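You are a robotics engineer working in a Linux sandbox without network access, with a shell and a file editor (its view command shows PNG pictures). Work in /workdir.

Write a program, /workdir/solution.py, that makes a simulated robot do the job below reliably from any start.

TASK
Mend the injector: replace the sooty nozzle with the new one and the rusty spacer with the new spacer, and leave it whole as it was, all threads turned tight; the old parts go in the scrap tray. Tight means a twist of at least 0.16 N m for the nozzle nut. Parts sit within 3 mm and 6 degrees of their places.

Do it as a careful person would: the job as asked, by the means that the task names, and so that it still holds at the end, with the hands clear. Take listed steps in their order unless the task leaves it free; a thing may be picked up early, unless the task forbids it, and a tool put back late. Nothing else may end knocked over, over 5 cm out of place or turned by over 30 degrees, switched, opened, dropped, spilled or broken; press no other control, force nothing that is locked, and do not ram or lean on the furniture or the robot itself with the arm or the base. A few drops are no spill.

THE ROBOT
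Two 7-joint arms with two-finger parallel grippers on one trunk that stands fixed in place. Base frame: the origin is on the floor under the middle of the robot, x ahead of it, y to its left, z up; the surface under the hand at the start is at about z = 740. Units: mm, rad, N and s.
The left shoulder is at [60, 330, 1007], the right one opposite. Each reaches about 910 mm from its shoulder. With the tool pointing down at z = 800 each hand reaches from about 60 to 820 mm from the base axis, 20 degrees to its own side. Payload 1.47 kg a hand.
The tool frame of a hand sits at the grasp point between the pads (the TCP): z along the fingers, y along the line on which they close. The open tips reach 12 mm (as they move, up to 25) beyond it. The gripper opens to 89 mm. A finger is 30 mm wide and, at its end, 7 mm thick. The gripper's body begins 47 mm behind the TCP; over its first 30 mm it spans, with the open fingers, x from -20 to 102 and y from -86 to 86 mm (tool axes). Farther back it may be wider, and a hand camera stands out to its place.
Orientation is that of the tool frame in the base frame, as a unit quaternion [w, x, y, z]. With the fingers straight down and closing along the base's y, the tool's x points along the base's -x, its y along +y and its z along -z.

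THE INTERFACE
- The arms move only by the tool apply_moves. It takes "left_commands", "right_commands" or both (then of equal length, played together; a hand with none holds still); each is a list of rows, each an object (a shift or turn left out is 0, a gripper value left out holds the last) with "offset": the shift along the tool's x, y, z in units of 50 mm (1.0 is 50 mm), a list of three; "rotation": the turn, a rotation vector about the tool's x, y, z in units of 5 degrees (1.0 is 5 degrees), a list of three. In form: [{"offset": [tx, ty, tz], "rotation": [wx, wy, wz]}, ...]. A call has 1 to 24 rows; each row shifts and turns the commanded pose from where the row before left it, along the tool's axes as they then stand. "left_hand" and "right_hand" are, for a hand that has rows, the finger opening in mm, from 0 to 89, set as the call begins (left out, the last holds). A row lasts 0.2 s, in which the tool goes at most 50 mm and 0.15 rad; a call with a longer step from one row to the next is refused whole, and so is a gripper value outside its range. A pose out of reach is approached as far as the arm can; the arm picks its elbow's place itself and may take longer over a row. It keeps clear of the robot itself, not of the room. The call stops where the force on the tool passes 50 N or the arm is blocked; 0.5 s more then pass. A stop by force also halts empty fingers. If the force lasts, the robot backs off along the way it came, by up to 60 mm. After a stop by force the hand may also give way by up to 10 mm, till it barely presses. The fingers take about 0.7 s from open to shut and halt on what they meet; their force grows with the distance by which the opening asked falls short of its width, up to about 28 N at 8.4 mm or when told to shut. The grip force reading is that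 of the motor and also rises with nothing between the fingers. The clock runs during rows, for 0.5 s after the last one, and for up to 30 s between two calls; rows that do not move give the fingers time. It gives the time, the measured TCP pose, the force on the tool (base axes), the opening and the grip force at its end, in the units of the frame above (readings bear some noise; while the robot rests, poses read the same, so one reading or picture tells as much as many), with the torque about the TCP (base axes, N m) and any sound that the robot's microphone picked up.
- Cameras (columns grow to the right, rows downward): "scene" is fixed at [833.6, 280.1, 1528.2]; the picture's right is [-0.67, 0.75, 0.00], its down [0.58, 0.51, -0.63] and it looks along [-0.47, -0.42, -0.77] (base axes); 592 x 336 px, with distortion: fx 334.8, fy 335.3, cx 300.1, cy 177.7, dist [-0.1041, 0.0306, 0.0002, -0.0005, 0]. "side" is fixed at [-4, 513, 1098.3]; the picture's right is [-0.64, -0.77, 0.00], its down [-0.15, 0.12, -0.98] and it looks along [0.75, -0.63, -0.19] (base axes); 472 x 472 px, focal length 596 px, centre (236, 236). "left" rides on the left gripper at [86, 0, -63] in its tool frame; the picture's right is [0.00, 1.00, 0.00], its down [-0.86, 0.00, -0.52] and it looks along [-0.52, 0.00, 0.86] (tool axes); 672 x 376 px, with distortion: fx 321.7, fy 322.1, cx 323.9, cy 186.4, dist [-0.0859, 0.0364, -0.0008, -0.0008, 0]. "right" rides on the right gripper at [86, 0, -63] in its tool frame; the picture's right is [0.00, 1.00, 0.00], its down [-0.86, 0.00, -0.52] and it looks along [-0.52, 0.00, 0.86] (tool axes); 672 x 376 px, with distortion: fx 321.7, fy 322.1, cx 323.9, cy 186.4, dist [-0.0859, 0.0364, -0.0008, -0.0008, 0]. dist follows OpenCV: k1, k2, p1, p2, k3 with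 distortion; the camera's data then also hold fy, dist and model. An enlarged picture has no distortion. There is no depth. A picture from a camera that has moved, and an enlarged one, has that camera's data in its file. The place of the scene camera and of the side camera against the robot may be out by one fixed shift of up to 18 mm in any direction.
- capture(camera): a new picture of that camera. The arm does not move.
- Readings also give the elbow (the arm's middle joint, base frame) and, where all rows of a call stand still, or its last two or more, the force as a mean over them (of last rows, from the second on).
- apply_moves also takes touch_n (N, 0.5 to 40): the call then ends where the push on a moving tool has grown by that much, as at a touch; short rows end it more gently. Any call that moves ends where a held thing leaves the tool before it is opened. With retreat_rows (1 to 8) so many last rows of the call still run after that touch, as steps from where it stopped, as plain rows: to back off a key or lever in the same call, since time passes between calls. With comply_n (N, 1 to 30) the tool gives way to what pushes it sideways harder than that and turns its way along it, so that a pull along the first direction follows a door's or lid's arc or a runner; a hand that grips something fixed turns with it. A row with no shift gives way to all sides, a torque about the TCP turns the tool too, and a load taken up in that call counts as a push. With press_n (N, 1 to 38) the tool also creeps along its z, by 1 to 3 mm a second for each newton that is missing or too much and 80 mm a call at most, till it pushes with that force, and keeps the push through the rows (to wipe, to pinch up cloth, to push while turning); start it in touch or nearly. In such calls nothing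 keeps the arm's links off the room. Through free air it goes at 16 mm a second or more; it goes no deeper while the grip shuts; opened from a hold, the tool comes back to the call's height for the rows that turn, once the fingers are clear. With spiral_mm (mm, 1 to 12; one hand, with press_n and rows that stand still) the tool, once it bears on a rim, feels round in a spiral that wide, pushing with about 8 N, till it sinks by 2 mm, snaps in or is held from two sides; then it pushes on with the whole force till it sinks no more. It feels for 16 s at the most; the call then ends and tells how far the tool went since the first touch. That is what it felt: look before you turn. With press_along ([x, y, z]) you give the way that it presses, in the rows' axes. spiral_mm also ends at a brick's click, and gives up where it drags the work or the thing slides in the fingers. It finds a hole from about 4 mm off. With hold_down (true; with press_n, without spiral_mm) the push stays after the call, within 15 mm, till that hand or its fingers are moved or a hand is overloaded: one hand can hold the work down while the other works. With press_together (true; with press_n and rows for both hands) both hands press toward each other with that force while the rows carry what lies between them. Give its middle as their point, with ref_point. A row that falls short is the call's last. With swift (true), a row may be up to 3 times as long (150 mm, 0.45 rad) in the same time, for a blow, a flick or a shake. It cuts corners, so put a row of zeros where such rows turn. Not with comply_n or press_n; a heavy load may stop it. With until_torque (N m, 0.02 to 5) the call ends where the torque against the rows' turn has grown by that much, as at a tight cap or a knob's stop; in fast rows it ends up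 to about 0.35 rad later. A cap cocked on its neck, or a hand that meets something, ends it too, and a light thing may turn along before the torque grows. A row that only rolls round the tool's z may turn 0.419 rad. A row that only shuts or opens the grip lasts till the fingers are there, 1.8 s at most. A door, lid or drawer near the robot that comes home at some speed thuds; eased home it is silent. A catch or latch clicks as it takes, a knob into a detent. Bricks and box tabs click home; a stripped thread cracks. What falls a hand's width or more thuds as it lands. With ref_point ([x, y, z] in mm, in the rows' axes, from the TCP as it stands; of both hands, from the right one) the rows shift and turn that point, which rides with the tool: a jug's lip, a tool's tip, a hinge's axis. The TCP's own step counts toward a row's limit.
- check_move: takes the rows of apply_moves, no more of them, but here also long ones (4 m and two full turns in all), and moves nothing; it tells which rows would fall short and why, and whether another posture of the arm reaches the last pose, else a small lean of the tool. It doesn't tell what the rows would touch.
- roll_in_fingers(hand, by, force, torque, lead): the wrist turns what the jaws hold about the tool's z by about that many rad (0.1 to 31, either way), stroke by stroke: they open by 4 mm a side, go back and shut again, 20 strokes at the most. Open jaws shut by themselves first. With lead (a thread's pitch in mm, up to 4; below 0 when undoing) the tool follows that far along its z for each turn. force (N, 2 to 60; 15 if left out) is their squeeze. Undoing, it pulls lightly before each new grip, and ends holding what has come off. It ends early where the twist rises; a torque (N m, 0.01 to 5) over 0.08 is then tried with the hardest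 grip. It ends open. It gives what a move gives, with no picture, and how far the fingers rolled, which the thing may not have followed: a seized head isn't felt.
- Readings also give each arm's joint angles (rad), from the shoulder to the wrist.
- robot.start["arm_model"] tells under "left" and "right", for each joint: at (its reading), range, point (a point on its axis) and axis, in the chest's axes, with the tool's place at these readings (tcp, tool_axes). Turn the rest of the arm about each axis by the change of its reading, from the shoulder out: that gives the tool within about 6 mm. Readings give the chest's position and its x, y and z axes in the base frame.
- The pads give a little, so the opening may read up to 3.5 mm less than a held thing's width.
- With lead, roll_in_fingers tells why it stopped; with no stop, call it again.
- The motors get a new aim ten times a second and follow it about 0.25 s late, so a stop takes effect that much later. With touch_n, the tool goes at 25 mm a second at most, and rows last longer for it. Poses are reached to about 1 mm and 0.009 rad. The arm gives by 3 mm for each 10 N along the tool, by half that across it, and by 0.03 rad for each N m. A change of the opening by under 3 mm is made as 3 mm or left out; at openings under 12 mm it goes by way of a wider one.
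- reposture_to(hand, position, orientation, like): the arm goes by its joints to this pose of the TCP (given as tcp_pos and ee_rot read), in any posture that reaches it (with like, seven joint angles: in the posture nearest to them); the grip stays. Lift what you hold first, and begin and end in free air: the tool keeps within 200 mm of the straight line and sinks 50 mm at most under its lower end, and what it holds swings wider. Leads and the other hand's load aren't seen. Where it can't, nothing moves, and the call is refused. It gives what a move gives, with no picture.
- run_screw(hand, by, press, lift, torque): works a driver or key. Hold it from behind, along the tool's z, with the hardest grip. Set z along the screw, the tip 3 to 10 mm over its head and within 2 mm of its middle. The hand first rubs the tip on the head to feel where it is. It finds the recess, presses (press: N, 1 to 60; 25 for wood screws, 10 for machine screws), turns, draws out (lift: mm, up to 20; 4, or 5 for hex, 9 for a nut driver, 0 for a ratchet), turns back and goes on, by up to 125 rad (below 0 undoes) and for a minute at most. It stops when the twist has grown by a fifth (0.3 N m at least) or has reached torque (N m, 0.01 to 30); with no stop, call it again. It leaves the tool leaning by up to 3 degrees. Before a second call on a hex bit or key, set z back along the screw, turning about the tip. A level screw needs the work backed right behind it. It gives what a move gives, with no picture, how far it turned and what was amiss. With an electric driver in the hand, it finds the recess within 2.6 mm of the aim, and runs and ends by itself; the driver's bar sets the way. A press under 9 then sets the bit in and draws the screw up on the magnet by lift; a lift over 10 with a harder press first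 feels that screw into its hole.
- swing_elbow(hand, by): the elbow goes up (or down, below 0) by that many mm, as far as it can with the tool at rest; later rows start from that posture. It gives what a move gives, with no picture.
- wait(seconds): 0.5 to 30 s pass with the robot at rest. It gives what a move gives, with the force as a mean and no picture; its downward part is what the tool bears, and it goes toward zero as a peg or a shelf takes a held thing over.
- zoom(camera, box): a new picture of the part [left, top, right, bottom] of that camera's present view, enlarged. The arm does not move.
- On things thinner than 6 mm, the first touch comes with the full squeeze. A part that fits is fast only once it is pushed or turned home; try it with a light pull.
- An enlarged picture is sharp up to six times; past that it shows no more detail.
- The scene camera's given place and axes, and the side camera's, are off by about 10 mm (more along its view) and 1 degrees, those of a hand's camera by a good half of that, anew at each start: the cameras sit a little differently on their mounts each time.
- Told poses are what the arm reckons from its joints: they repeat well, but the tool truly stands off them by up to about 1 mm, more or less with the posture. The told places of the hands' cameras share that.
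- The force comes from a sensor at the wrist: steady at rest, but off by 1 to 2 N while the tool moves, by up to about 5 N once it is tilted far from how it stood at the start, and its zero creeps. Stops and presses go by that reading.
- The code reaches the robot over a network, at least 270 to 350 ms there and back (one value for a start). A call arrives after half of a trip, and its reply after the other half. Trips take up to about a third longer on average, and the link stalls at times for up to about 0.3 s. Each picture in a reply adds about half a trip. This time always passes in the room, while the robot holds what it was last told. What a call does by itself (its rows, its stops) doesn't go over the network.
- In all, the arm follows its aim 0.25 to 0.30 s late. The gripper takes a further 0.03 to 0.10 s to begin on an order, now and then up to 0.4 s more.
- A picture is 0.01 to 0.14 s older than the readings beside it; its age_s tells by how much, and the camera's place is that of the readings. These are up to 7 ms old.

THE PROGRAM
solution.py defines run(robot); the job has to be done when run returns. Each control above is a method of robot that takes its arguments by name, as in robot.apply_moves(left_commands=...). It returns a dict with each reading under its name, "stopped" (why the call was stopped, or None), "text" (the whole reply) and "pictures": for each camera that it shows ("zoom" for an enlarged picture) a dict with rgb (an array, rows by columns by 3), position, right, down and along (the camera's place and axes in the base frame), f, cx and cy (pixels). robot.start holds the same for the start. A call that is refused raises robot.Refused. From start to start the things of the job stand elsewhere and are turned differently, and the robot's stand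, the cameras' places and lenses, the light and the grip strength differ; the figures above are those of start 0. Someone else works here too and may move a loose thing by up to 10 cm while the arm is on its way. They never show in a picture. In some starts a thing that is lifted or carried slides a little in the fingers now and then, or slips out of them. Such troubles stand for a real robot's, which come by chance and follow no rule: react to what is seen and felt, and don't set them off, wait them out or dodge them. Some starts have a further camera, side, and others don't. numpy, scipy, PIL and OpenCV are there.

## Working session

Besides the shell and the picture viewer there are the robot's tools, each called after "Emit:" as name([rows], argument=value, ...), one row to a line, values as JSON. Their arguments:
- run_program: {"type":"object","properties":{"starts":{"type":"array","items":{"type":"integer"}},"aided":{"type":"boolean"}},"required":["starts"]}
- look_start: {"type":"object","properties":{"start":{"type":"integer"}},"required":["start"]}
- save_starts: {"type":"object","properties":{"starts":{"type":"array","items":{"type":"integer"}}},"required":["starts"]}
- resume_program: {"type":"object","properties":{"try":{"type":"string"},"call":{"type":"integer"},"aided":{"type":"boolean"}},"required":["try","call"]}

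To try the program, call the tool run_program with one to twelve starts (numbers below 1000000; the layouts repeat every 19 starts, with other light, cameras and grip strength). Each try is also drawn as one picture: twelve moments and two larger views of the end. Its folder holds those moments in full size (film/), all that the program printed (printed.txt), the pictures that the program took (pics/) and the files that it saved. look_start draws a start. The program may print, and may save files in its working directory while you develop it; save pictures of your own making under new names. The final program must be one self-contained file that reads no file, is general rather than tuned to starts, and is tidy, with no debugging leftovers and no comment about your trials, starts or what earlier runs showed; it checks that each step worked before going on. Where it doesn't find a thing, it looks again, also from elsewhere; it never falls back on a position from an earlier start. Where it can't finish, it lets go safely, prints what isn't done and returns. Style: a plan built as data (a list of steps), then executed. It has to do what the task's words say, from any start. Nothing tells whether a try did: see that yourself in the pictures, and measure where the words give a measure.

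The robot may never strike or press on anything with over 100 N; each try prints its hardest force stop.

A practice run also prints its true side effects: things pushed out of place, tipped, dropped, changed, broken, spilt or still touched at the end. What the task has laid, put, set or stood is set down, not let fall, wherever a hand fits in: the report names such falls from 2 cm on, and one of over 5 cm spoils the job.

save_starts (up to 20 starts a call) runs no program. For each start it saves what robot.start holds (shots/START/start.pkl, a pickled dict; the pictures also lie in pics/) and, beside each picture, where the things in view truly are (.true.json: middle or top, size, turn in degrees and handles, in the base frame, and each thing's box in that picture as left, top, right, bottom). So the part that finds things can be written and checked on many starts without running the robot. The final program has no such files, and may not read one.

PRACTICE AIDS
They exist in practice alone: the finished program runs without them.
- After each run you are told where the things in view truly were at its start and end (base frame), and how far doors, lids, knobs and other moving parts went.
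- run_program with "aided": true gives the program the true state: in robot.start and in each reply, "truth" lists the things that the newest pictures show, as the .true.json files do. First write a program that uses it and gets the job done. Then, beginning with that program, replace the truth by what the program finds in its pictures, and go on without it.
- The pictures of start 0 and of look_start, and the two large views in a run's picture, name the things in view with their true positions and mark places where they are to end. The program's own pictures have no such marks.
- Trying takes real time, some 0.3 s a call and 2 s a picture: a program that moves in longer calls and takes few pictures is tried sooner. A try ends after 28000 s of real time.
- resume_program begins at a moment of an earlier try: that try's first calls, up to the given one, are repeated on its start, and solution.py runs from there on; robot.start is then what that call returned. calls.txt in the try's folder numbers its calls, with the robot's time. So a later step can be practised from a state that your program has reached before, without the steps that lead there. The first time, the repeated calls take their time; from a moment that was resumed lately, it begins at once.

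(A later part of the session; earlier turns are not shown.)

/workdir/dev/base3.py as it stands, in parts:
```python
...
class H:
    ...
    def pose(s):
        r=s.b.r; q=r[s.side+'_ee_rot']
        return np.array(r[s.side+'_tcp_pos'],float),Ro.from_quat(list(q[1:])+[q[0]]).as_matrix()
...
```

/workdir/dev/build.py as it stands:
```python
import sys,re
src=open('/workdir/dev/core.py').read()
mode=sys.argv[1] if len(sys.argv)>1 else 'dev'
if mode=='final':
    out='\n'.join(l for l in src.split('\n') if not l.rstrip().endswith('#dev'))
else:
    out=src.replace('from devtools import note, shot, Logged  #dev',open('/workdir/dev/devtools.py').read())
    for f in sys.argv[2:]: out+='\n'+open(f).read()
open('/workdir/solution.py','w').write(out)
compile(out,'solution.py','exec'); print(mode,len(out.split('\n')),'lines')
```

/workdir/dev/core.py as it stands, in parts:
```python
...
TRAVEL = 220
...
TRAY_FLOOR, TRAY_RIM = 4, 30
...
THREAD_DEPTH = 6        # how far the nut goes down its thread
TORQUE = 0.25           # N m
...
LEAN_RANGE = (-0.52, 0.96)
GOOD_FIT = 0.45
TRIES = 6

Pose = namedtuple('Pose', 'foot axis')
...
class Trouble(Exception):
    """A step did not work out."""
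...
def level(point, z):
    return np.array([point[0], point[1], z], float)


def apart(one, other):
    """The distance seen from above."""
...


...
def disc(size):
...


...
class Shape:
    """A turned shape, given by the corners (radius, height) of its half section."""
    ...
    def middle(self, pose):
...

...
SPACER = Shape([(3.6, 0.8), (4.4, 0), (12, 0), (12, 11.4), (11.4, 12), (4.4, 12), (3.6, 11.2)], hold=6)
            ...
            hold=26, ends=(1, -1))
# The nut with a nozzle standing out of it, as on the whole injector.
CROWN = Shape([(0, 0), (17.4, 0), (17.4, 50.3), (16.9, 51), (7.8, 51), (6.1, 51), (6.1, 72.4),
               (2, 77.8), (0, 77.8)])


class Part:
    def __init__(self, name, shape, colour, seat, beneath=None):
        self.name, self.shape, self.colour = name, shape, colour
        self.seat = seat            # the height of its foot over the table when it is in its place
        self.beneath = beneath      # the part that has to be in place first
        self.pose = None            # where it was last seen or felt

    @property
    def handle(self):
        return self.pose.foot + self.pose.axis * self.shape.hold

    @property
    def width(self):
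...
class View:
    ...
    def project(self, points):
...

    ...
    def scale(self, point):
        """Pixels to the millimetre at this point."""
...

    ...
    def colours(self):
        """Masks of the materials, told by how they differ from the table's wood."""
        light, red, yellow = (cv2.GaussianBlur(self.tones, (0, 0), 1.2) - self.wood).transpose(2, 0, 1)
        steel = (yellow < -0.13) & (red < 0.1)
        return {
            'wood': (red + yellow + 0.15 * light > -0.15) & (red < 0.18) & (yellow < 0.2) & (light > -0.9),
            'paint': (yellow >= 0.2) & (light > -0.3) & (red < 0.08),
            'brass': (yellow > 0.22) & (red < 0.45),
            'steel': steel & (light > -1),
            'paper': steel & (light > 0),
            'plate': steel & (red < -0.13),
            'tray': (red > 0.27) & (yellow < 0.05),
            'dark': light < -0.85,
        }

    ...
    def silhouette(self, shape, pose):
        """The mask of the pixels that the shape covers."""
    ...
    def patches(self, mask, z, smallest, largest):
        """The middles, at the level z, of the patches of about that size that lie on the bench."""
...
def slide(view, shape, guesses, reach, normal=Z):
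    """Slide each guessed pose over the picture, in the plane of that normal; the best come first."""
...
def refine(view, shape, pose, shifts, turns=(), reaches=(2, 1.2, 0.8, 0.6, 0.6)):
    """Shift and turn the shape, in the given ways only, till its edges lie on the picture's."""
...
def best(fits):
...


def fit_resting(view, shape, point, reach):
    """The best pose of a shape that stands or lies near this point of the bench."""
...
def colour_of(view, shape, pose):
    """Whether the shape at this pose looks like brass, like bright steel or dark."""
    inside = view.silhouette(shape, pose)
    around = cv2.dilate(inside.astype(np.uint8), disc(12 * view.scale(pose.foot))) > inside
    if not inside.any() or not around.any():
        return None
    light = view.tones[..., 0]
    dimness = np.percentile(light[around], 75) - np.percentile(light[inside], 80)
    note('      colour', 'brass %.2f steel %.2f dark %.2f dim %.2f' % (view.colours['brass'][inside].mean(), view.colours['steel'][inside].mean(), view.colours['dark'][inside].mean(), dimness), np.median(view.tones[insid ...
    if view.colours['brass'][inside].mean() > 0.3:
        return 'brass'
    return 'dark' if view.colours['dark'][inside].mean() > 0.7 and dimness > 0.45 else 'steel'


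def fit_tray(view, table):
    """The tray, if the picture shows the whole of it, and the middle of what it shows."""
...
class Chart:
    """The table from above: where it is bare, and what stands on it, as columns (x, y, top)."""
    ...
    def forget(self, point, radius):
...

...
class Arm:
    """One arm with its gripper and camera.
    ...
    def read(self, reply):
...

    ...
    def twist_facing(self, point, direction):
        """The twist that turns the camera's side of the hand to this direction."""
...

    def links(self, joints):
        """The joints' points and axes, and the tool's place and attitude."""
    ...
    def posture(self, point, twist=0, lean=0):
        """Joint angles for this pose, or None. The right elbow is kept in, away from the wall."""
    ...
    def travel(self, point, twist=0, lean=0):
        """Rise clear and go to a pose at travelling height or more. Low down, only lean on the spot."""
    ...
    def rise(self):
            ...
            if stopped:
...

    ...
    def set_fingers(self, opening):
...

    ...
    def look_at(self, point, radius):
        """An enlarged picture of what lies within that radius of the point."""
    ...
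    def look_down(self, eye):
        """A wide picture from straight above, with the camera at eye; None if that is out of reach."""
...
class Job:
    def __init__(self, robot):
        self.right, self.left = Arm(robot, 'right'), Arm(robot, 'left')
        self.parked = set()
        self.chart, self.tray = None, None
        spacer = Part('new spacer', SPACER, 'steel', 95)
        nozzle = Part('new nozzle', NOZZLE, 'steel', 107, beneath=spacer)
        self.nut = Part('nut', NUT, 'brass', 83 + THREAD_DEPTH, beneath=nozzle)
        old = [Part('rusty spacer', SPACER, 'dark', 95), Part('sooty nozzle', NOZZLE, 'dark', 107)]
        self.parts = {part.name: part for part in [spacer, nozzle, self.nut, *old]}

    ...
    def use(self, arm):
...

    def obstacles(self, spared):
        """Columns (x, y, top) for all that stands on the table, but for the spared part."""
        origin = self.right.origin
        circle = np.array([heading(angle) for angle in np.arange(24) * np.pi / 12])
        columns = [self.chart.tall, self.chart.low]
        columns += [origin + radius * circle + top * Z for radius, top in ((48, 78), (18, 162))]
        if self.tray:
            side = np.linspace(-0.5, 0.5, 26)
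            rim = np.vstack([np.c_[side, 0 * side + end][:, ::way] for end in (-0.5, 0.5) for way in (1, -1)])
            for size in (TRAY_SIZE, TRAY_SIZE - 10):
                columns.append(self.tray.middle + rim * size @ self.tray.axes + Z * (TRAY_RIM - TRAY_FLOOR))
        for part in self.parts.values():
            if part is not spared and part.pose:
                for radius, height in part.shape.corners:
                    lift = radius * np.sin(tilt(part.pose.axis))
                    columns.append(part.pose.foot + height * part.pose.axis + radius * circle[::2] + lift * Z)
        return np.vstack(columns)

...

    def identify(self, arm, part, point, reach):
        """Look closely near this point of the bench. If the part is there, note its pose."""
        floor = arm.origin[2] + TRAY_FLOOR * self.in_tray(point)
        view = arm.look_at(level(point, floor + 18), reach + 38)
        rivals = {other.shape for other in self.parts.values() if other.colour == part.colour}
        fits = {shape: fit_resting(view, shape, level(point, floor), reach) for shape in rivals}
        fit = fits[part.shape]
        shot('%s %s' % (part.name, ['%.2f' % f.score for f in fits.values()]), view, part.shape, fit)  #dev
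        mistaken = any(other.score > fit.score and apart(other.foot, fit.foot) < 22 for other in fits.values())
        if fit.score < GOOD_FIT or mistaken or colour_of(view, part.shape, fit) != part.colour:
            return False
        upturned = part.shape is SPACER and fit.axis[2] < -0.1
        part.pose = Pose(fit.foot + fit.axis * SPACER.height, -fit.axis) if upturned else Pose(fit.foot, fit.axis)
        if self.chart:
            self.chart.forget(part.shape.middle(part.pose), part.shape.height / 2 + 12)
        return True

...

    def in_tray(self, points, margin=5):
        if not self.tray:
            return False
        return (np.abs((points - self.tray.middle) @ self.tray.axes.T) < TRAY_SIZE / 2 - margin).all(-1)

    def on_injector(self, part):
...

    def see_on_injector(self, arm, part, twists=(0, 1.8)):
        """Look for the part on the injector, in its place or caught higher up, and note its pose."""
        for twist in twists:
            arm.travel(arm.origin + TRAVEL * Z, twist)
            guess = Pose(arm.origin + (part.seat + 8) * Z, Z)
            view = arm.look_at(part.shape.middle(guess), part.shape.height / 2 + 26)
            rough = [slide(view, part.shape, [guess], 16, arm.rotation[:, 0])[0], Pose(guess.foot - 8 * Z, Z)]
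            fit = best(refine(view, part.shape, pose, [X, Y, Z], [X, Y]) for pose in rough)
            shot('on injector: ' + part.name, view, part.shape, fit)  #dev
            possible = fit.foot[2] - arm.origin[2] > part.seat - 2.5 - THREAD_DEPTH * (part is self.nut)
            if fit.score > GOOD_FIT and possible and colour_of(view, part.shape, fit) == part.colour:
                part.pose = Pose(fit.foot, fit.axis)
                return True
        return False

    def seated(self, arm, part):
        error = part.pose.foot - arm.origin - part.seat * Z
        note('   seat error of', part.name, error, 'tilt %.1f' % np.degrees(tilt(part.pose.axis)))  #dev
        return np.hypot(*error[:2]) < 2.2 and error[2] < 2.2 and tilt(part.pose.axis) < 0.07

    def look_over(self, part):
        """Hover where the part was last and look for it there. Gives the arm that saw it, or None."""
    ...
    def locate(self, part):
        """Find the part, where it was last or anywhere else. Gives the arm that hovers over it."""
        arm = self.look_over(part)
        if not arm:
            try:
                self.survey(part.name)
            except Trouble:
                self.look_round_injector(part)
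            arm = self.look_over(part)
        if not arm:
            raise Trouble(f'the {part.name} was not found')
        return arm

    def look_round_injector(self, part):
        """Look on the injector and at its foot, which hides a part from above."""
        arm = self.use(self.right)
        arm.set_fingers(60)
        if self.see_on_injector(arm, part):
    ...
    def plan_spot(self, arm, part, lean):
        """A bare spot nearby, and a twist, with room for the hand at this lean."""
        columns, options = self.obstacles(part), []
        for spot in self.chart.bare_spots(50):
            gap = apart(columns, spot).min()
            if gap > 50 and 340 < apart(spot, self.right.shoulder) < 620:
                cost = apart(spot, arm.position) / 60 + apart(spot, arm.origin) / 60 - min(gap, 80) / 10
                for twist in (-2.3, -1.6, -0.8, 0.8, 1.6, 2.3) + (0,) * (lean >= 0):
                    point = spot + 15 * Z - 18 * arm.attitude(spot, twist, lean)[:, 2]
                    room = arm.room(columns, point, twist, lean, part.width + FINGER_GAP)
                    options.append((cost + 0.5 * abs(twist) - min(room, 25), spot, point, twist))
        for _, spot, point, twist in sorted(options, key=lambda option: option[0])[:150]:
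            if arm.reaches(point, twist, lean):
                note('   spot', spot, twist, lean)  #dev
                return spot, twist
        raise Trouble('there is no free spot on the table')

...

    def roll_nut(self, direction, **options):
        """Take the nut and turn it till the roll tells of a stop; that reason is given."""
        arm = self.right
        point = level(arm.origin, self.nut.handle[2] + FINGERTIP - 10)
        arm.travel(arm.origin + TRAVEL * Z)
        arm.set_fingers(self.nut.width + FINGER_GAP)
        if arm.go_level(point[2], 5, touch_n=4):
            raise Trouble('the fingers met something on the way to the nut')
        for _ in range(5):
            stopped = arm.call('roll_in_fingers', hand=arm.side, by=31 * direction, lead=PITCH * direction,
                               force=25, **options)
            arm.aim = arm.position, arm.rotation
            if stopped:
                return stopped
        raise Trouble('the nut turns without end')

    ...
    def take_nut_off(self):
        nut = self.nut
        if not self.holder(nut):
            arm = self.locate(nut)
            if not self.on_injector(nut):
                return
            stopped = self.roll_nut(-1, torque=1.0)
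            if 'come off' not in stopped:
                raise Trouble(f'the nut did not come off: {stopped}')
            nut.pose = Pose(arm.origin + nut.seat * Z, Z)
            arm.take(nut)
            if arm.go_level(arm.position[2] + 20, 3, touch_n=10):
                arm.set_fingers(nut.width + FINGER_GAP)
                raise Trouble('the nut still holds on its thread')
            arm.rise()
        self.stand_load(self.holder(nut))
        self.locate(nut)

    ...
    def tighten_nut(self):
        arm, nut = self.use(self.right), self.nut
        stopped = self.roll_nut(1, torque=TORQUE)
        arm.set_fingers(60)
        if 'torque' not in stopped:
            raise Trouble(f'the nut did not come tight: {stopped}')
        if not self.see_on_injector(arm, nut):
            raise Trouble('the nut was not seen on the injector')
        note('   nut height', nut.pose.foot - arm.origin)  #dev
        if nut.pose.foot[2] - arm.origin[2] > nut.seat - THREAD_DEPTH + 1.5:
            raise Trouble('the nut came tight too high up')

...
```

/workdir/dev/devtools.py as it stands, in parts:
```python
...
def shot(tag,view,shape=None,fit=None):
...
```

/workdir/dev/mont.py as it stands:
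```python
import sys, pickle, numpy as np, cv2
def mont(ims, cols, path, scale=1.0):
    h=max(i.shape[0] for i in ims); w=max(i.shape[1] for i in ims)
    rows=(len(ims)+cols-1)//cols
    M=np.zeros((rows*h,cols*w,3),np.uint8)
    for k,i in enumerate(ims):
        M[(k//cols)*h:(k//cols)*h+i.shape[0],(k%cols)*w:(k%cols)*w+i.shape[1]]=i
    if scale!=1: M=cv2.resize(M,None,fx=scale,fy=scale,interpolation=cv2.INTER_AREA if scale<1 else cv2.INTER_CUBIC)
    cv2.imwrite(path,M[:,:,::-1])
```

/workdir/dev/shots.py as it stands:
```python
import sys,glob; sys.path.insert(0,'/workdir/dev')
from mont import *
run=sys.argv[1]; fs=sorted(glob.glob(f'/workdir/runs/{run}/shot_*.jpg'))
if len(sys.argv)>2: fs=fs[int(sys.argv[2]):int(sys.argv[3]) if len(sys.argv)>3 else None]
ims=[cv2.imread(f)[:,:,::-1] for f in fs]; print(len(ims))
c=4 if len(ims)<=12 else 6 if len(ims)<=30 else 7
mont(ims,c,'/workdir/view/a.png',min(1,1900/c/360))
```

```bash
cd /workdir && python - <<'EOF'
import re
p='dev/core.py'; s=open(p).read()
def rep(a,b,n=1):
    global s
    assert s.count(a)==n,(s.count(a),a)
    s=s.replace(a,b)
rep("(0,) * (lean >= 0)","(0,) * int(lean >= 0)")
rep('''# The nut with a nozzle standing out of it, as on the whole injector.
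CROWN = Shape([(0, 0), (17.4, 0), (17.4, 50.3), (16.9, 51), (7.8, 51), (6.1, 51), (6.1, 72.4),
               (2, 77.8), (0, 77.8)])
''','''# The nut with a nozzle standing out of it: screwed home, and only put on.
CROWN, LOOSE_CROWN = (Shape([(0, 0), (17.4, 0), (17.4, 50.3), (16.9, 51), (7.8, 51), (6.1, 51), (6.1, top - 5.4),
                             (2, top), (0, top)]) for top in (77.8, 77.8 - THREAD_DEPTH))
# What the whole injector hides, from the table up.
COLUMN = Shape([(0, 0), (22, 0), (22, 140), (10, 167), (0, 167)])
''')
rep('''    inside = view.silhouette(shape, pose)
    around = cv2.dilate(inside.astype(np.uint8), disc(12 * view.scale(pose.foot))) > inside
    if not inside.any() or not around.any():
        return None
''','''    inside = view.silhouette(shape, pose)
    around = cv2.dilate(inside.astype(np.uint8), disc(12 * view.scale(pose.foot))) > inside
    if not inside.any() or not around.any():
        return None
''')
rep("'brass': (yellow > 0.22) & (red < 0.45),","'brass': (yellow > 0.22) & (red < 0.45) | gleam,")
rep('''        steel = (yellow < -0.13) & (red < 0.1)
''','''        steel = (yellow < -0.13) & (red < 0.1)
        gleam = (self.picture['rgb'][..., 1] > 235) & (yellow > -0.05)
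''')
a=s.index("    def identify(self, arm, part, point, reach):"); b=s.index("    def in_tray(self")
s=s[:a]+'''    def recognise(self, arm, colour, point, reach):
        """Look closely near this point of the bench. Gives the parts of that colour there, with their fits."""
        floor = level(point, arm.origin[2] + TRAY_FLOOR * self.in_tray(point))
        view = arm.look_at(floor + 18 * Z, reach + 38)
        fits = {part: fit_resting(view, part.shape, floor, reach) for part in self.parts.values() if part.colour == colour}
        [shot(part.name, view, part.shape, fit) for part, fit in fits.items()]  #dev
        return {part: fit for part, fit in fits.items()
                if fit.score > GOOD_FIT and colour_of(view, part.shape, fit) == colour
                and not any(other.score > fit.score and apart(other.foot, fit.foot) < 22 for other in fits.values())}

    def identify(self, arm, part, point, reach):
        """Look for the part near this point of the bench. If it is there, note its pose."""
        fit = self.recognise(arm, part.colour, point, reach).get(part)
        if fit:
            part.seen_at(fit)
            self.chart.forget(part.shape.middle(fit), part.shape.height / 2 + 12)
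        return bool(fit)

    def sightings(self, arm, view, colour):
        """Look closely at each patch of that colour in a wide picture. Gives (part, fit) for all that fit."""
        mask = view.colours[colour].astype(np.uint8)
        if colour == 'brass':
            mask = cv2.morphologyEx(mask | view.colours['paper'], cv2.MORPH_OPEN, disc(13))
        hidden = view.silhouette(COLUMN, Pose(arm.origin, Z))
        found = []
        for point in view.patches(mask, arm.origin[2] + 15, 7, 80):
            u, v = view.project(point).astype(int)
            if 45 < apart(point, arm.origin) < 460 and not hidden[v, u]:
                found += self.recognise(arm, colour, point, 22).items()
        return found

    def survey(self, *names):
        """Look the table over from above: chart it, and find the tray and the named parts."""
        arm = self.use(self.right)
        if not arm.load:
            arm.rise()
            arm.set_fingers(0)
        wanted = [self.parts[name] for name in names]
        views, found, tray = [], {}, None
        for x, y in ((45, -150), (45, 150), (130, 0), (-30, 0), (20, 300), (110, -260)):
            view = arm.look_down(arm.origin + [x, y, 400])
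            if view is None:
                continue
            views.append(view)
            tray = tray or fit_tray(view, arm.origin[2])[0]
            self.tray = tray or self.tray
            for colour in {part.colour for part in wanted if part not in found or found[part].score < SURE_FIT}:
                for part, fit in self.sightings(arm, view, colour):
                    if part in wanted and all(apart(fit.foot, point) > 15 for point in part.mistaken):
                        found[part] = best([fit, found.get(part, fit)])
            sure = all(part in found and found[part].score > SURE_FIT for part in wanted)
            if len(views) > 1 and tray and sure:
                break
        for part, fit in found.items():
            part.seen_at(fit)
        self.chart = Chart(views, arm.origin)
        self.chart.forget(arm.origin, 40)
        if self.tray:
            self.chart.low = self.chart.low[~self.in_tray(self.chart.low, -20)]
        for part in self.parts.values():
            if part.pose:
                self.chart.forget(part.shape.middle(part.pose), part.shape.height / 2 + 12)
        missing = [part.name for part in wanted if part not in found] + ['scrap tray'] * (not self.tray)
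        if missing:
            raise Trouble(f'the {missing[0]} was not found')

'''+s[b:]
rep("GOOD_FIT = 0.45\n","GOOD_FIT, SURE_FIT = 0.45, 0.6\n")
rep('''        self.pose = None            # where it was last seen or felt
''','''        self.pose = None            # where it was last seen or felt
        self.mistaken = []          # where something else was taken for it from afar

    def seen_at(self, fit):
        upturned = self.shape is SPACER and fit.axis[2] < -0.1
        self.pose = Pose(fit.foot + fit.axis * SPACER.height, -fit.axis) if upturned else Pose(fit.foot, fit.axis)
''')
a=s.index("    def see_on_injector(self"); b=s.index("    def seated(self")
s=s[:a]+'''    def see_on_injector(self, arm, part):
        """Look for the part on the injector, in its place or caught higher up, and note its pose."""
        lowest = part.seat - THREAD_DEPTH * (part is self.nut)
        for twist in (0, 1.8, -1.8):
            arm.travel(arm.origin + TRAVEL * Z, twist)
            seat = Pose(arm.origin + part.seat * Z, Z)
            view = arm.look_at(part.shape.middle(seat) + 8 * Z, part.shape.height / 2 + 26)
            fits = []
            for shape in (CROWN, LOOSE_CROWN) if part is self.nut else (part.shape,):
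                slid = slide(view, shape, [Pose(seat.foot + 6 * Z, Z)], 18, arm.rotation[:, 0])[0]
                fits += [refine(view, shape, pose, [X, Y, Z], [X, Y]) for pose in (slid, seat)]
            fit = best(fits)
            shot('on injector: ' + part.name, view, part.shape, fit)  #dev
            possible = fit.foot[2] - arm.origin[2] > lowest - 2.5
            if fit.score > GOOD_FIT and possible and colour_of(view, part.shape, fit) == part.colour:
                part.seen_at(fit)
                return True
        return False

'''+s[b:]
rep('''        arm = self.look_over(part)
        if not arm:
            try:
                self.survey(part.name)
            except Trouble:
                self.look_round_injector(part)
            arm = self.look_over(part)
        if not arm:
            raise Trouble(f'the {part.name} was not found')
        return arm
''','''        arm = self.look_over(part)
        for _ in range(3):
            if arm:
                break
            try:
                self.survey(part.name)
            except Trouble:
                self.look_round_injector(part)
            arm = self.look_over(part)
            part.mistaken.append(part.pose.foot)
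        part.mistaken = []
        if not arm:
            raise Trouble(f'the {part.name} was not found')
        return arm
''')
rep('''    def obstacles(self, spared):''','''    def nut_arm(self):
        """The arm that turns the nut: the left where it reaches well, as it has no wall beside it."""
        return self.use(self.left if apart(self.left.origin, self.left.shoulder) < 640 else self.right)

    def obstacles(self, spared):''')
rep('''    def roll_nut(self, direction, **options):
        """Take the nut and turn it till the roll tells of a stop; that reason is given."""
        arm = self.right
''','''    def roll_nut(self, arm, direction, **options):
        """Take the nut and turn it till the roll tells of a stop; that reason is given."""
''')
rep("force=25, **options","force=40, **options")
rep('''            arm = self.locate(nut)
            if not self.on_injector(nut):
                return
            stopped = self.roll_nut(-1, torque=1.0)
''','''            arm = self.nut_arm()
            arm.set_fingers(60)
            if not self.see_on_injector(arm, nut):
                self.locate(nut)
                if self.on_injector(nut):
                    raise Trouble('the nut is hard to see')
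                return
            stopped = self.roll_nut(arm, -1)
''')
rep('''        arm, nut = self.use(self.right), self.nut
        stopped = self.roll_nut(1, torque=TORQUE)''','''        arm, nut = self.nut_arm(), self.nut
        stopped = self.roll_nut(arm, 1, torque=TORQUE)''')
rep("        self.chart, self.tray = None, None\n","        self.chart, self.tray = None, None\n")
open(p,'w').write(s)
EOF
python dev/build.py dev
```

```text
dev 1286 lines
```

Emit:
run_program(starts=[0], aided=true)

```text
start 0: the program ran to its end; ended at 475 s after 162 calls; force stops 0; side effects: none; picture: runs/011_start0/film.png
truly, at the start (base frame, mm): new spacer middle [579.0, -68.0, 746.0], turned 162.0 degrees; new nozzle middle [449.0, 122.0, 767.0], turned -9.0 degrees; nozzle nut middle [475.0, -30.0, 849.0], turned -90.0 degrees; sooty nozzle middle [475.0, -30.0, 874.0], turned -90.0 degrees; scrap tray top [505.0, -250.0, 744.0], turned -90.0 degrees; scrap tray middle [505.0, -250.0, 755.0], turned -90.0 degrees
truly, at the end (base frame, mm): new spacer middle [579.0, -68.0, 746.0], turned 162.0 degrees; new nozzle middle [449.0, 122.0, 767.0], turned -9.0 degrees; nozzle nut middle [364.0, -118.0, 765.0], turned -101.0 degrees; sooty nozzle middle [363.0, 50.0, 767.0], turned -68.0 degrees; rusty spacer middle [475.0, -30.0, 841.0], turned -90.0 degrees; scrap tray top [505.0, -250.0, 744.0], turned -90.0 degrees; scrap tray middle [505.0, -250.0, 755.0], turned -90.0 degrees; exhaust rocker middle [399.0, 396.0, 747.0], turned 2.0 degrees; exhaust rocker middle [401.0, 325.0, 747.0], turned -6.0 degrees; spacer spring middle [380.0, 465.0, 750.0], turned -90.0 degrees; shaft pedestal middle [511.0, 331.0, 749.0], turned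 -96.0 degrees; end collar middle [380.0, 540.0, 744.0], turned -90.0 degrees; exhaust rocker middle [514.0, 416.0, 747.0], turned 7.0 degrees
!!! [112 334s]          r apply {'touch_n': 4} [507.7, -248.5, 849.4] F [0.8, 0.4, -0.6] o 24.0 elb -363.9 ['the right forearm leant on something, up to 65 N', 'stopped in row 24 (right hand): the arm was blocked (forearm on something outside); the commanded pose is now the measured one']
scrap: the sooty nozzle did not come to rest where it should
!!! [119 355s]          r apply {'touch_n': 4} [508.0, -249.5, 850.6] F [0.7, 0.2, -0.6] o 24.0 elb -367.0 ['the right forearm leant on something, up to 67 N', 'stopped in row 24 (right hand): the arm was blocked; the commanded pose is now the measured one']
scrap: the sooty nozzle did not come to rest where it should
!!! [126 377s]          r apply {'touch_n': 4} [507.6, -249.4, 849.9] F [0.6, 0.1, -0.8] o 24.0 elb -364.0 ['the right forearm leant on something, up to 66 N', 'stopped in row 24 (right hand): the arm was blocked (forearm on something outside); the commanded pose is now the measured one']
scrap: the sooty nozzle did not come to rest where it should
!!! [133 398s]          r apply {'touch_n': 4} [507.1, -248.4, 850.6] F [0.6, 0.4, -0.6] o 24.0 elb -364.0 ['the right forearm leant on something, up to 69 N', 'stopped in row 24 (right hand): the arm was blocked (forearm on something outside); the commanded pose is now the measured one']
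scrap: the sooty nozzle did not come to rest where it should
!!! [140 420s]          r apply {'touch_n': 4} [507.5, -250.3, 852.0] F [0.3, 0.3, -0.9] o 24.0 elb -365.8 ['the right forearm leant on something, up to 64 N', 'stopped in row 24 (right hand): the arm was blocked (forearm on something outside); the commanded pose is now the measured one']
scrap: the sooty nozzle did not come to rest where it should
!!! [147 441s]          r apply {'touch_n': 4} [507.4, -249.3, 852.9] F [0.2, 0.3, -0.5] o 24.0 elb -365.8 ['the right forearm leant on something, up to 62 N', 'stopped in row 24 (right hand): the arm was blocked (forearm on something outside); the commanded pose is now the measured one']
scrap: the sooty nozzle did not come to rest where it should
Not done: the sooty nozzle scrapped; the rusty spacer scrapped; the new spacer fitted; the new nozzle fitted; the nut put on; the nut tightened; the scrap tray checked
```

```bash
cd /workdir && sed -n '/STEP the tray/,$p' runs/011_start0/dev.txt | cut -c1-270 | head -120; python dev/shots.py 011_start0 13
```

```text
[55 96s] STEP the tray and the new parts found
[56 97s]          r apply {'right_hand': 0} [474.9, -28.5, 960.1] F [0.2, 0.2, 0.1] o 0.0 elb -248.0 []
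[57 99s]          r repos {} [477.0, -103.3, 1000.6] F [0.0, 0.4, 0.1] o 0.0 elb -296.8 []
[58 101s]          r repos {} [478.8, -177.3, 1041.6] F [0.1, 0.3, -0.1] o 0.0 elb -302.2 []
[59 101s]     tray [ 506.73 -246.65  744.1 ] (149.7028350830078, 121.08811950683594) 0.27806368470191956
[60 101s]     fit new spacer 0.70 [580.74 -65.93 746.1 ] [0. 0. 1.] TRUE [579.0, -68.0, 746.0] 0
[60 101s]     fit new nozzle 0.23 [580.73 -67.66 767.1 ] [0. 0. 1.] TRUE [449.0, 122.0, 767.0] 0
[60 101s]       colour brass 0.00 steel 0.76 dark 0.03 dim -0.60 [ 0.48 -0.17 -0.27]
[61 101s]     fit new spacer 0.60 [447.39 140.91 752.1 ] [-0.97 -0.24  0.  ] TRUE [579.0, -68.0, 746.0] 0
[61 101s]     fit new nozzle 0.78 [451.69 123.88 767.1 ] [0. 0. 1.] TRUE [449.0, 122.0, 767.0] 0
[61 101s]       colour brass 0.00 steel 0.25 dark 0.02 dim 0.42 [-0.48  0.01 -0.01]
[61 101s]       colour brass 0.00 steel 0.34 dark 0.01 dim 0.14 [-0.47  0.01 -0.01]
[62 101s]     fit new spacer 0.60 [447.37 140.89 752.1 ] [-0.97 -0.25  0.  ] TRUE [579.0, -68.0, 746.0] 0
[62 101s]     fit new nozzle 0.34 [448.18 137.98 752.1 ] [-0.25  0.97  0.  ] TRUE [449.0, 122.0, 767.0] 0
[62 101s]       colour brass 0.00 steel 0.26 dark 0.01 dim 0.42 [-0.47  0.01 -0.01]
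[63 105s]          r repos {} [478.3, -27.1, 1041.8] F [-0.1, 0.0, 0.4] o 0.0 elb -298.1 []
[64 108s]          r repos {} [479.3, 122.1, 1041.8] F [0.7, 0.3, 0.7] o 0.0 elb -222.0 []
[65 108s] STEP the nut taken off
[66 111s]          r repos {} [465.7, -17.3, 1071.4] F [-0.4, 0.1, 0.2] o 0.0 elb -284.2 []
[67 113s]          r repos {} [453.1, -158.7, 1100.7] F [0.0, 0.3, 0.1] o 0.0 elb -300.9 []
[68 114s]          r repos {} [440.3, -299.0, 1130.5] F [0.4, 0.2, 0.5] o 0.0 elb -292.0 []
[69 116s]          l apply {'left_hand': 60} [300.1, 359.9, 1130.6] F [-0.1, -0.1, -0.2] o 59.9 elb 311.1 []
[70 117s]          l repos {} [358.6, 230.0, 1073.3] F [-0.3, -0.2, -0.1] o 59.9 elb 362.9 []
[71 119s]          l repos {} [417.6, 100.3, 1016.2] F [-0.1, -0.1, 0.1] o 59.9 elb 329.1 []
[72 120s]          l repos {} [476.1, -29.3, 959.4] F [-0.3, -0.3, -0.3] o 59.9 elb 246.3 []
[73 120s]     fit on injector: nut 0.58 [475.67 -29.06 848.56] [0. 0. 1.] TRUE [475.0, -30.0, 849.0] 0
[73 120s]       colour brass 0.78 steel 0.00 dark 0.53 dim 0.11 [-0.87  0.1   0.49]
[74 122s]          l repos {} [475.8, -29.2, 959.3] F [-0.5, -0.3, 0.1] o 59.9 elb 246.0 []
[75 123s]          l apply {'left_hand': np.float64(48.6)} [475.8, -29.2, 959.3] F [-0.5, -0.4, 0.2] o 48.9 elb 246.0 []
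[76 128s]          l apply {'touch_n': 4} [475.7, -29.5, 864.2] F [-0.6, -0.2, 0.3] o 48.9 elb 230.1 []
[77 203s]          l roll_ {'by': -31, 'lead': -1.5, 'force': 40} [475.0, -29.5, 868.7] F [0.0, -0.5, 0.1] o 52.4 elb 204.9 ['fingers rolled: -15.9', 'strokes: 7']
[78 264s]          l roll_ {'by': -31, 'lead': -1.5, 'force': 40} [475.1, -29.7, 875.9] F [0.2, -0.5, -1.9] o 33.5 elb 220.8 ['fingers rolled: -12.217', 'strokes: 5', 'stopped: it has come off its thread and is still held']
[79 266s]          l apply {'touch_n': 10} [475.5, -28.8, 896.5] F [-0.6, -0.5, -2.1] o 33.5 elb 226.0 []
[80 268s]          l apply {} [475.6, -29.4, 916.9] F [-0.4, -0.6, -2.1] o 33.5 elb 230.0 []
[81 269s]          l apply {} [475.0, -28.9, 960.3] F [-0.4, -0.5, -2.0] o 33.5 elb 238.3 []
[82 269s]     fit in hand 0.59 [475.49 -29.54 942.64] [ 0.01 -0.01  1.  ] 
[82 269s]    in hand: moved [-0.81 -0.8  -4.34] axis [-0.01 -0.   -1.  ] score 0.59
[82 269s]    spot [ 363.13 -116.33  740.1 ] 0 -0.0
[83 274s]          l repos {} [363.4, -117.1, 959.0] F [0.0, -0.6, -2.1] o 33.5 elb 231.0 []
[84 280s]          l apply {'touch_n': 4} [363.4, -117.0, 841.7] F [-0.2, -0.6, -1.8] o 33.5 elb 202.9 []
[85 283s]          l apply {'touch_n': 4} [364.0, -116.9, 797.7] F [-0.3, -0.5, -1.9] o 33.5 elb 185.2 []
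[86 286s]          l apply {'touch_n': 3} [363.9, -116.9, 785.2] F [-0.1, -0.6, -2.1] o 33.5 elb 181.0 ["stopped in row 12 (left hand): the force on the tool changed by as much as was asked; the commanded pose now lies on the row's line, as far along as the tool got"]
[86 286s]    set down nut expected [ 363.73 -116.88  783.51] got [ 363.9 -116.9  785.2] True
[87 287s]          l apply {'left_hand': np.float64(48.6)} [364.1, -117.1, 785.6] F [0.0, -0.5, -0.2] o 48.3 elb 181.0 []
[88 289s]          l apply {} [363.8, -116.9, 805.3] F [-0.2, -0.7, -0.4] o 48.3 elb 189.1 []
[89 291s]          l apply {} [363.9, -116.8, 959.5] F [-0.2, -0.6, -0.5] o 48.3 elb 232.1 []
[90 293s]          l repos {} [347.9, 2.4, 1002.5] F [-0.3, -0.3, 0.0] o 48.3 elb 320.1 []
[91 295s]          l repos {} [332.2, 120.5, 1045.2] F [-0.1, -0.5, -0.5] o 48.3 elb 379.9 []
[92 296s]          l repos {} [315.8, 241.3, 1088.0] F [-0.4, -0.2, 0.0] o 48.3 elb 378.8 []
[93 298s]          l repos {} [299.8, 359.7, 1130.2] F [-0.1, -0.4, -0.1] o 48.3 elb 310.9 []
[94 300s]          r apply {'right_hand': 60} [440.2, -298.1, 1130.3] F [0.6, 0.4, 0.4] o 59.9 elb -292.0 []
[95 301s]          r repos {} [401.6, -207.6, 1045.4] F [0.7, 0.2, 0.3] o 59.9 elb -298.1 []
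[96 302s]          r repos {} [363.2, -116.4, 959.7] F [0.2, 0.5, 0.4] o 59.9 elb -302.0 []
[97 302s]     fit nut 0.70 [ 364.97 -116.21  765.6 ] [0. 0. 1.] TRUE [364.0, -118.0, 765.0] 0
[97 302s]       colour brass 0.92 steel 0.00 dark 0.16 dim 0.06 [-0.69  0.11  0.62]
[97 302s] STEP the sooty nozzle scrapped
[98 304s]          r apply {'right_hand': 60} [363.3, -116.5, 959.8] F [0.1, 0.1, 0.1] o 59.9 elb -302.0 []
[99 306s]          r repos {} [475.3, -28.5, 960.0] F [0.4, 0.5, 0.3] o 59.9 elb -245.0 []
[100 306s]     fit on injector: sooty nozzle 0.59 [475.31 -27.93 874.74] [0.01 0.01 1.  ] TRUE [475.0, -30.0, 874.0] 0
[100 306s]       colour brass 0.00 steel 0.00 dark 0.97 dim 0.97 [-1.37 -0.1  -0.19]
[101 308s]          r repos {} [475.0, -28.5, 959.8] F [0.4, 0.3, 0.1] o 59.9 elb -245.1 []
[102 309s]          r apply {'right_hand': np.float64(38.0)} [475.0, -28.6, 959.8] F [0.4, 0.2, 0.3] o 38.1 elb -245.1 []
[103 313s]          r apply {'touch_n': 4} [475.4, -28.8, 882.7] F [0.7, 0.3, 0.4] o 38.1 elb -219.0 []
[104 315s]          r apply {'touch_n': 3} [475.4, -28.1, 874.9] F [0.4, 0.1, 0.5] o 38.1 elb -214.9 []
[105 316s]          r apply {'right_hand': 0} [475.6, -28.3, 875.1] F [0.8, -0.5, 0.8] o 23.5 elb -214.9 []
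[106 318s]          r apply {} [475.1, -28.3, 895.5] F [0.3, 0.3, -0.8] o 23.5 elb -225.2 []
[107 320s]          r apply {} [475.3, -28.1, 960.2] F [0.1, 0.3, -0.8] o 23.5 elb -247.2 []
[108 321s]          r repos {} [500.9, -135.2, 967.4] F [0.7, 0.2, -0.8] o 23.5 elb -274.0 []
[109 323s]          r repos {} [527.0, -244.8, 974.9] F [0.5, -0.4, -0.8] o 23.5 elb -289.0 []
[110 323s]     tray [ 506.11 -248.23  744.1 ] (120.66291046142578, 148.11073303222656) 89.7754898071289
[111 327s]          r repos {} [506.7, -248.9, 960.3] F [0.6, 0.1, -0.4] o 23.5 elb -291.9 []
[112 334s]          r apply {'touch_n': 4} [507.7, -248.5, 849.4] F [0.8, 0.4, -0.6] o 24.0 elb -363.9 ['the right forearm leant on something, up to 65 N', 'stopped in row 24 (right hand): the arm was blocked (forearm on something outside); the commanded pose is now the
[112 334s]    set down sooty nozzle expected [ 506.12 -248.7   771.61] got [ 507.7 -248.5  849.4] True
[113 336s]          r wait {'seconds': 2} [507.4, -248.4, 849.5] F [0.7, 0.2, -0.5] o 24.0 elb -363.9 []
[114 338s]          r apply {} [507.1, -248.7, 869.5] F [0.4, 0.6, -0.7] o 24.0 elb -352.1 []
[115 340s]          r apply {} [507.1, -248.9, 960.5] F [0.6, 0.2, -0.7] o 24.0 elb -300.1 []
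[116 344s]          r repos {} [525.9, -244.6, 975.1] F [0.6, 0.4, -0.6] o 24.0 elb -287.0 []
[117 344s]     tray [ 506.46 -248.37  744.1 ] (120.50605773925781, 148.2325897216797) 89.76848602294922
[118 349s]          r repos {} [506.4, -248.8, 959.9] F [0.4, 0.1, -0.7] o 24.0 elb -291.1 []
[119 355s]          r apply {'touch_n': 4} [508.0, -249.5, 850.6] F [0.7, 0.2, -0.6] o 24.0 elb -367.0 ['the right forearm leant on something, up to 67 N', 'stopped in row 24 (right hand): the arm was blocked; the commanded pose is now the measured one']
[119 355s]    set down sooty nozzle expected [ 506.47 -248.84  771.61] got [ 508.  -249.5  850.6] True
[120 358s]          r wait {'seconds': 2} [508.0, -249.5, 850.6] F [0.7, 0.3, -0.7] o 24.0 elb -366.1 []
[121 360s]          r apply {} [508.2, -249.4, 870.9] F [0.7, 0.2, -1.0] o 24.0 elb -354.1 []
[122 362s]          r apply {} [508.7, -249.7, 960.5] F [0.6, 0.1, -0.8] o 24.0 elb -299.1 []
[123 366s]          r repos {} [526.0, -245.0, 975.0] F [0.9, 0.2, -0.8] o 24.0 elb -289.1 []
[124 366s]     tray [ 506.28 -248.32  744.1 ] (120.37722778320312, 148.1999053955078) 89.6468505859375
[125 371s]          r repos {} [505.8, -248.9, 959.9] F [0.8, 0.1, -0.6] o 24.0 elb -291.0 []
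[126 377s]          r apply {'touch_n': 4} [507.6, -249.4, 849.9] F [0.6, 0.1, -0.8] o 24.0 elb -364.0 ['the right forearm leant on something, up to 66 N', 'stopped in row 24 (right hand): the arm was blocked (forearm on something outside); the commanded pose is now the
[126 377s]    set down sooty nozzle expected [ 506.29 -248.79  771.61] got [ 507.6 -249.4  849.9] True
[127 380s]          r wait {'seconds': 2} [507.5, -249.5, 849.8] F [0.6, 0.2, -0.8] o 24.0 elb -364.0 []
[128 382s]          r apply {} [507.5, -249.4, 870.1] F [0.5, 0.1, -0.6] o 24.0 elb -352.0 []
[129 383s]          r apply {} [507.0, -249.7, 960.9] F [0.6, 0.4, -0.7] o 24.0 elb -300.1 []
[130 387s]          r repos {} [525.6, -244.7, 975.2] F [0.7, 0.4, -0.6] o 24.0 elb -289.1 []
[131 387s]     tray [ 506.25 -248.58  744.1 ] (120.40023040771484, 148.3236541748047) 89.7388687133789
[132 392s]          r repos {} [506.5, -248.7, 960.2] F [0.4, 0.6, -0.7] o 24.0 elb -291.0 []
[133 398s]          r apply {'touch_n': 4} [507.1, -248.4, 850.6] F [0.6, 0.4, -0.6] o 24.0 elb -364.0 ['the right forearm leant on something, up to 69 N', 'stopped in row 24 (right hand): the arm was blocked (forearm on something outside); the commanded pose is now the
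[133 398s]    set down sooty nozzle expected [ 506.26 -249.05  771.61] got [ 507.1 -248.4  850.6] True
[134 401s]          r wait {'seconds': 2} [506.9, -248.4, 850.6] F [0.3, 0.4, -0.4] o 24.0 elb -364.0 []
[135 403s]          r apply {} [506.4, -248.3, 870.6] F [0.5, 0.2, -0.6] o 24.0 elb -351.0 []
[136 405s]          r apply {} [506.8, -248.0, 960.6] F [1.1, 0.3, -0.8] o 24.0 elb -298.9 []
[137 409s]          r repos {} [526.1, -244.7, 975.3] F [0.5, 0.9, -0.6] o 24.0 elb -288.0 []
[138 409s]     tray [ 506.31 -248.27  744.1 ] (120.51521301269531, 148.1534423828125) 89.64435577392578
[139 414s]          r repos {} [506.3, -248.7, 960.1] F [0.4, 0.3, -0.4] o 24.0 elb -290.9 []
[140 420s]          r apply {'touch_n': 4} [507.5, -250.3, 852.0] F [0.3, 0.3, -0.9] o 24.0 elb -365.8 ['the right forearm leant on something, up to 64 N', 'stopped in row 24 (right hand): the arm was blocked (forearm on something outside); the commanded pose is now the
[140 420s]    set down sooty nozzle expected [ 506.32 -248.74  771.61] got [ 507.5 -250.3  852. ] True
[141 423s]          r wait {'seconds': 2} [507.4, -250.1, 852.1] F [0.4, 0.1, -0.9] o 24.0 elb -365.8 []
[142 424s]          r apply {} [507.2, -250.7, 871.6] F [0.5, 0.6, -0.6] o 24.0 elb -353.9 []
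[143 426s]          r apply {} [506.8, -250.2, 960.0] F [0.5, 0.5, -0.7] o 24.0 elb -298.0 []
[144 430s]          r repos {} [526.4, -244.8, 975.2] F [0.6, 0.1, -1.1] o 24.0 elb -288.0 []
[145 430s]     tray [ 506.38 -248.31  744.1 ] (120.5038833618164, 148.0446014404297) 89.64724731445312
[146 435s]          r repos {} [506.6, -248.4, 960.0] F [0.5, 0.2, -0.5] o 24.0 elb -290.9 []
[147 441s]          r apply {'touch_n': 4} [507.4, -249.3, 852.9] F [0.2, 0.3, -0.5] o 24.0 elb -365.8 ['the right forearm leant on something, up to 62 N', 'stopped in row 24 (right hand): the arm was blocked (forearm on something outside); the commanded pose is now the
[147 441s]    set down sooty nozzle expected [ 506.39 -248.78  771.61] got [ 507.4 -249.3  852.9] True
[148 441s]     fit in hand 0.41 [ 504.07 -248.08  848.28] [-0.09  0.01  1.  ] 
[148 441s]    in hand: moved [-0.86 -0.81  4.14] axis [-0.08 -0.   -1.  ] score 0.41
[148 441s]    spot [363.13  51.67 740.1 ] 0 0.0
[149 444s]          r apply {} [507.2, -248.8, 872.5] F [0.7, 0.2, -0.9] o 24.0 elb -354.1 []
[150 446s]          r apply {} [507.1, -248.7, 960.2] F [0.5, 0.2, -0.9] o 24.0 elb -299.1 []
[151 447s]          r repos {} [459.5, -148.8, 960.1] F [0.8, 0.8, -0.4] o 24.0 elb -286.9 []
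[152 448s]          r repos {} [410.8, -48.6, 960.0] F [0.5, -0.1, -1.0] o 24.0 elb -278.1 []
12
```

View /workdir/runs/011_start0/film.png

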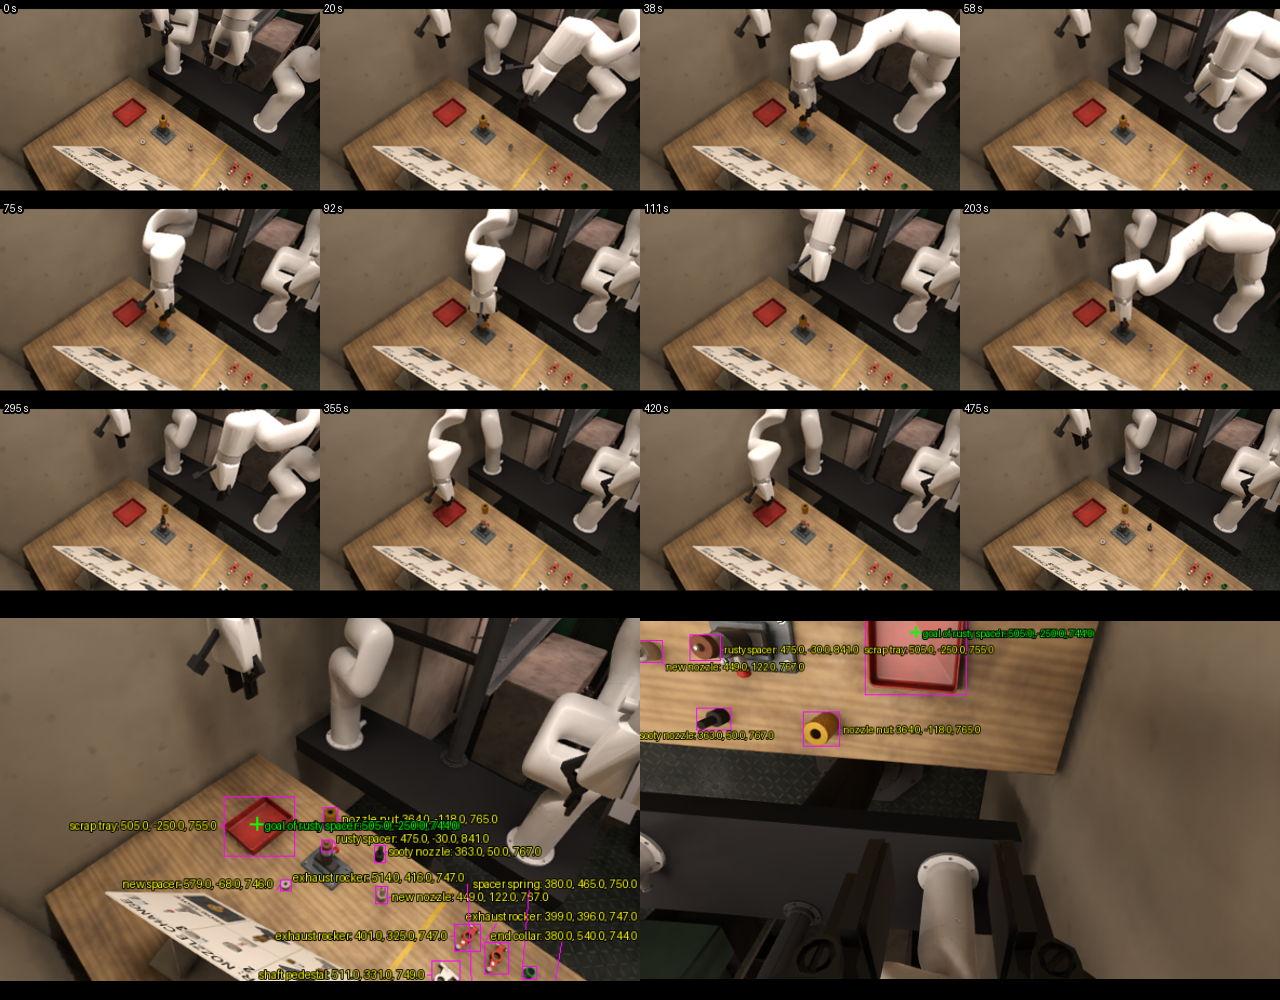

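```bash
cd /workdir && cat > dev/offline.py <<'EOF'
import sys,pickle,numpy as np,types
sys.path.insert(0,'/workdir/dev')
src=open('/workdir/dev/core.py').read()
src='\n'.join(l for l in src.split('\n') if not l.rstrip().endswith('#dev'))
C=types.ModuleType('C'); exec(src,C.__dict__)
np.set_printoptions(precision=2,suppress=True,linewidth=200)
class R: pass
def arms(s=0):
    r=R(); r.start=pickle.load(open(f'/workdir/shots/{s}/start.pkl','rb'))
    return C.Arm(r,'right'),C.Arm(r,'left')
EOF
cat > /tmp/t.py <<'EOF'
from offline import *
a,l=arms(0)
print(a.model['range'], a.model['point'], a.model['axis'], a.model['at'])
for p in ([506,-249,960],[506,-249,850],[506,-249,772],[475,-28,960],[475,-28,875]):
    p=np.array(p,float); tw=a.twist_facing(p,C.X)
    j=a.posture(p,tw); print(p,j,a.links(j)[0][3], a.links(j)[0][5])
EOF
PYTHONPATH=dev python /tmp/t.py; ls shots | head -30
```

```text
0
1
10
11
12
13
14
15
16
17
18
2
3
4
5
6
7
8
9Traceback (most recent call last):
  File "/tmp/t.py", line 1, in <module>
    from offline import *
  File "/workdir/dev/offline.py", line 5, in <module>
    C=types.ModuleType('C'); exec(src,C.__dict__)
                             ~~~~^^^^^^^^^^^^^^^^
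  File "<string>", line 11, in <module>
ModuleNotFoundError: No module named 'cv2'
```

```bash
cd /workdir && echo $PYTHONPATH; cp /tmp/t.py dev/t.py; python dev/t.py
```

```text
[[-3.05  3.05]
 [-2.02  2.06]
 [-3.05  3.05]
 [-0.05  3.16]
 [-3.05  3.05]
 [-1.66  3.11]
 [-3.05  3.05]] [[  60.  -330.     0. ]
 [  60.  -330.     0. ]
 [ -73.7 -380.3  255.8]
 [ -32.1 -360.9  281.4]
 [ 272.3 -221.6  387.3]
 [ 272.3 -221.6  387.3]
 [ 341.8 -190.6  290.4]] [[ 0.    0.    1.  ]
 [-0.35  0.94  0.  ]
 [-0.46 -0.17  0.87]
 [-0.41  0.91 -0.03]
 [ 0.91  0.41  0.08]
 [-0.41  0.91 -0.  ]
 [ 0.   -0.   -1.  ]] [ 0.36 -0.51  0.07  2.    0.03  1.65 -2.72]
[ 506. -249.  960.] [-1.12 -0.15  1.25  2.11  0.16  1.09  0.05] [  92.79 -283.29 1298.99] [ 430.22 -253.   1206.8 ]
[ 506. -249.  850.] [ 1.06  0.18 -0.9   2.26  0.2   0.77  0.03] [ 137.26 -275.22 1289.01] [ 430.1  -251.15 1096.8 ]
[ 506. -249.  772.] [ 0.63  0.32 -0.44  2.3   0.26  0.56 -0.01] [ 184.88 -266.58 1269.46] [ 430.07 -248.51 1018.8 ]
[475. -28. 960.] [ 1.4   0.22 -0.83  1.88  0.18  1.13  0.5 ] [ 114.89 -240.44 1285.36] [ 408.37  -64.43 1206.8 ]
[475. -28. 875.] [ 1.16  0.29 -0.57  2.    0.2   0.9   0.49] [ 136.14 -225.11 1274.81] [ 407.86  -63.65 1121.92]
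```

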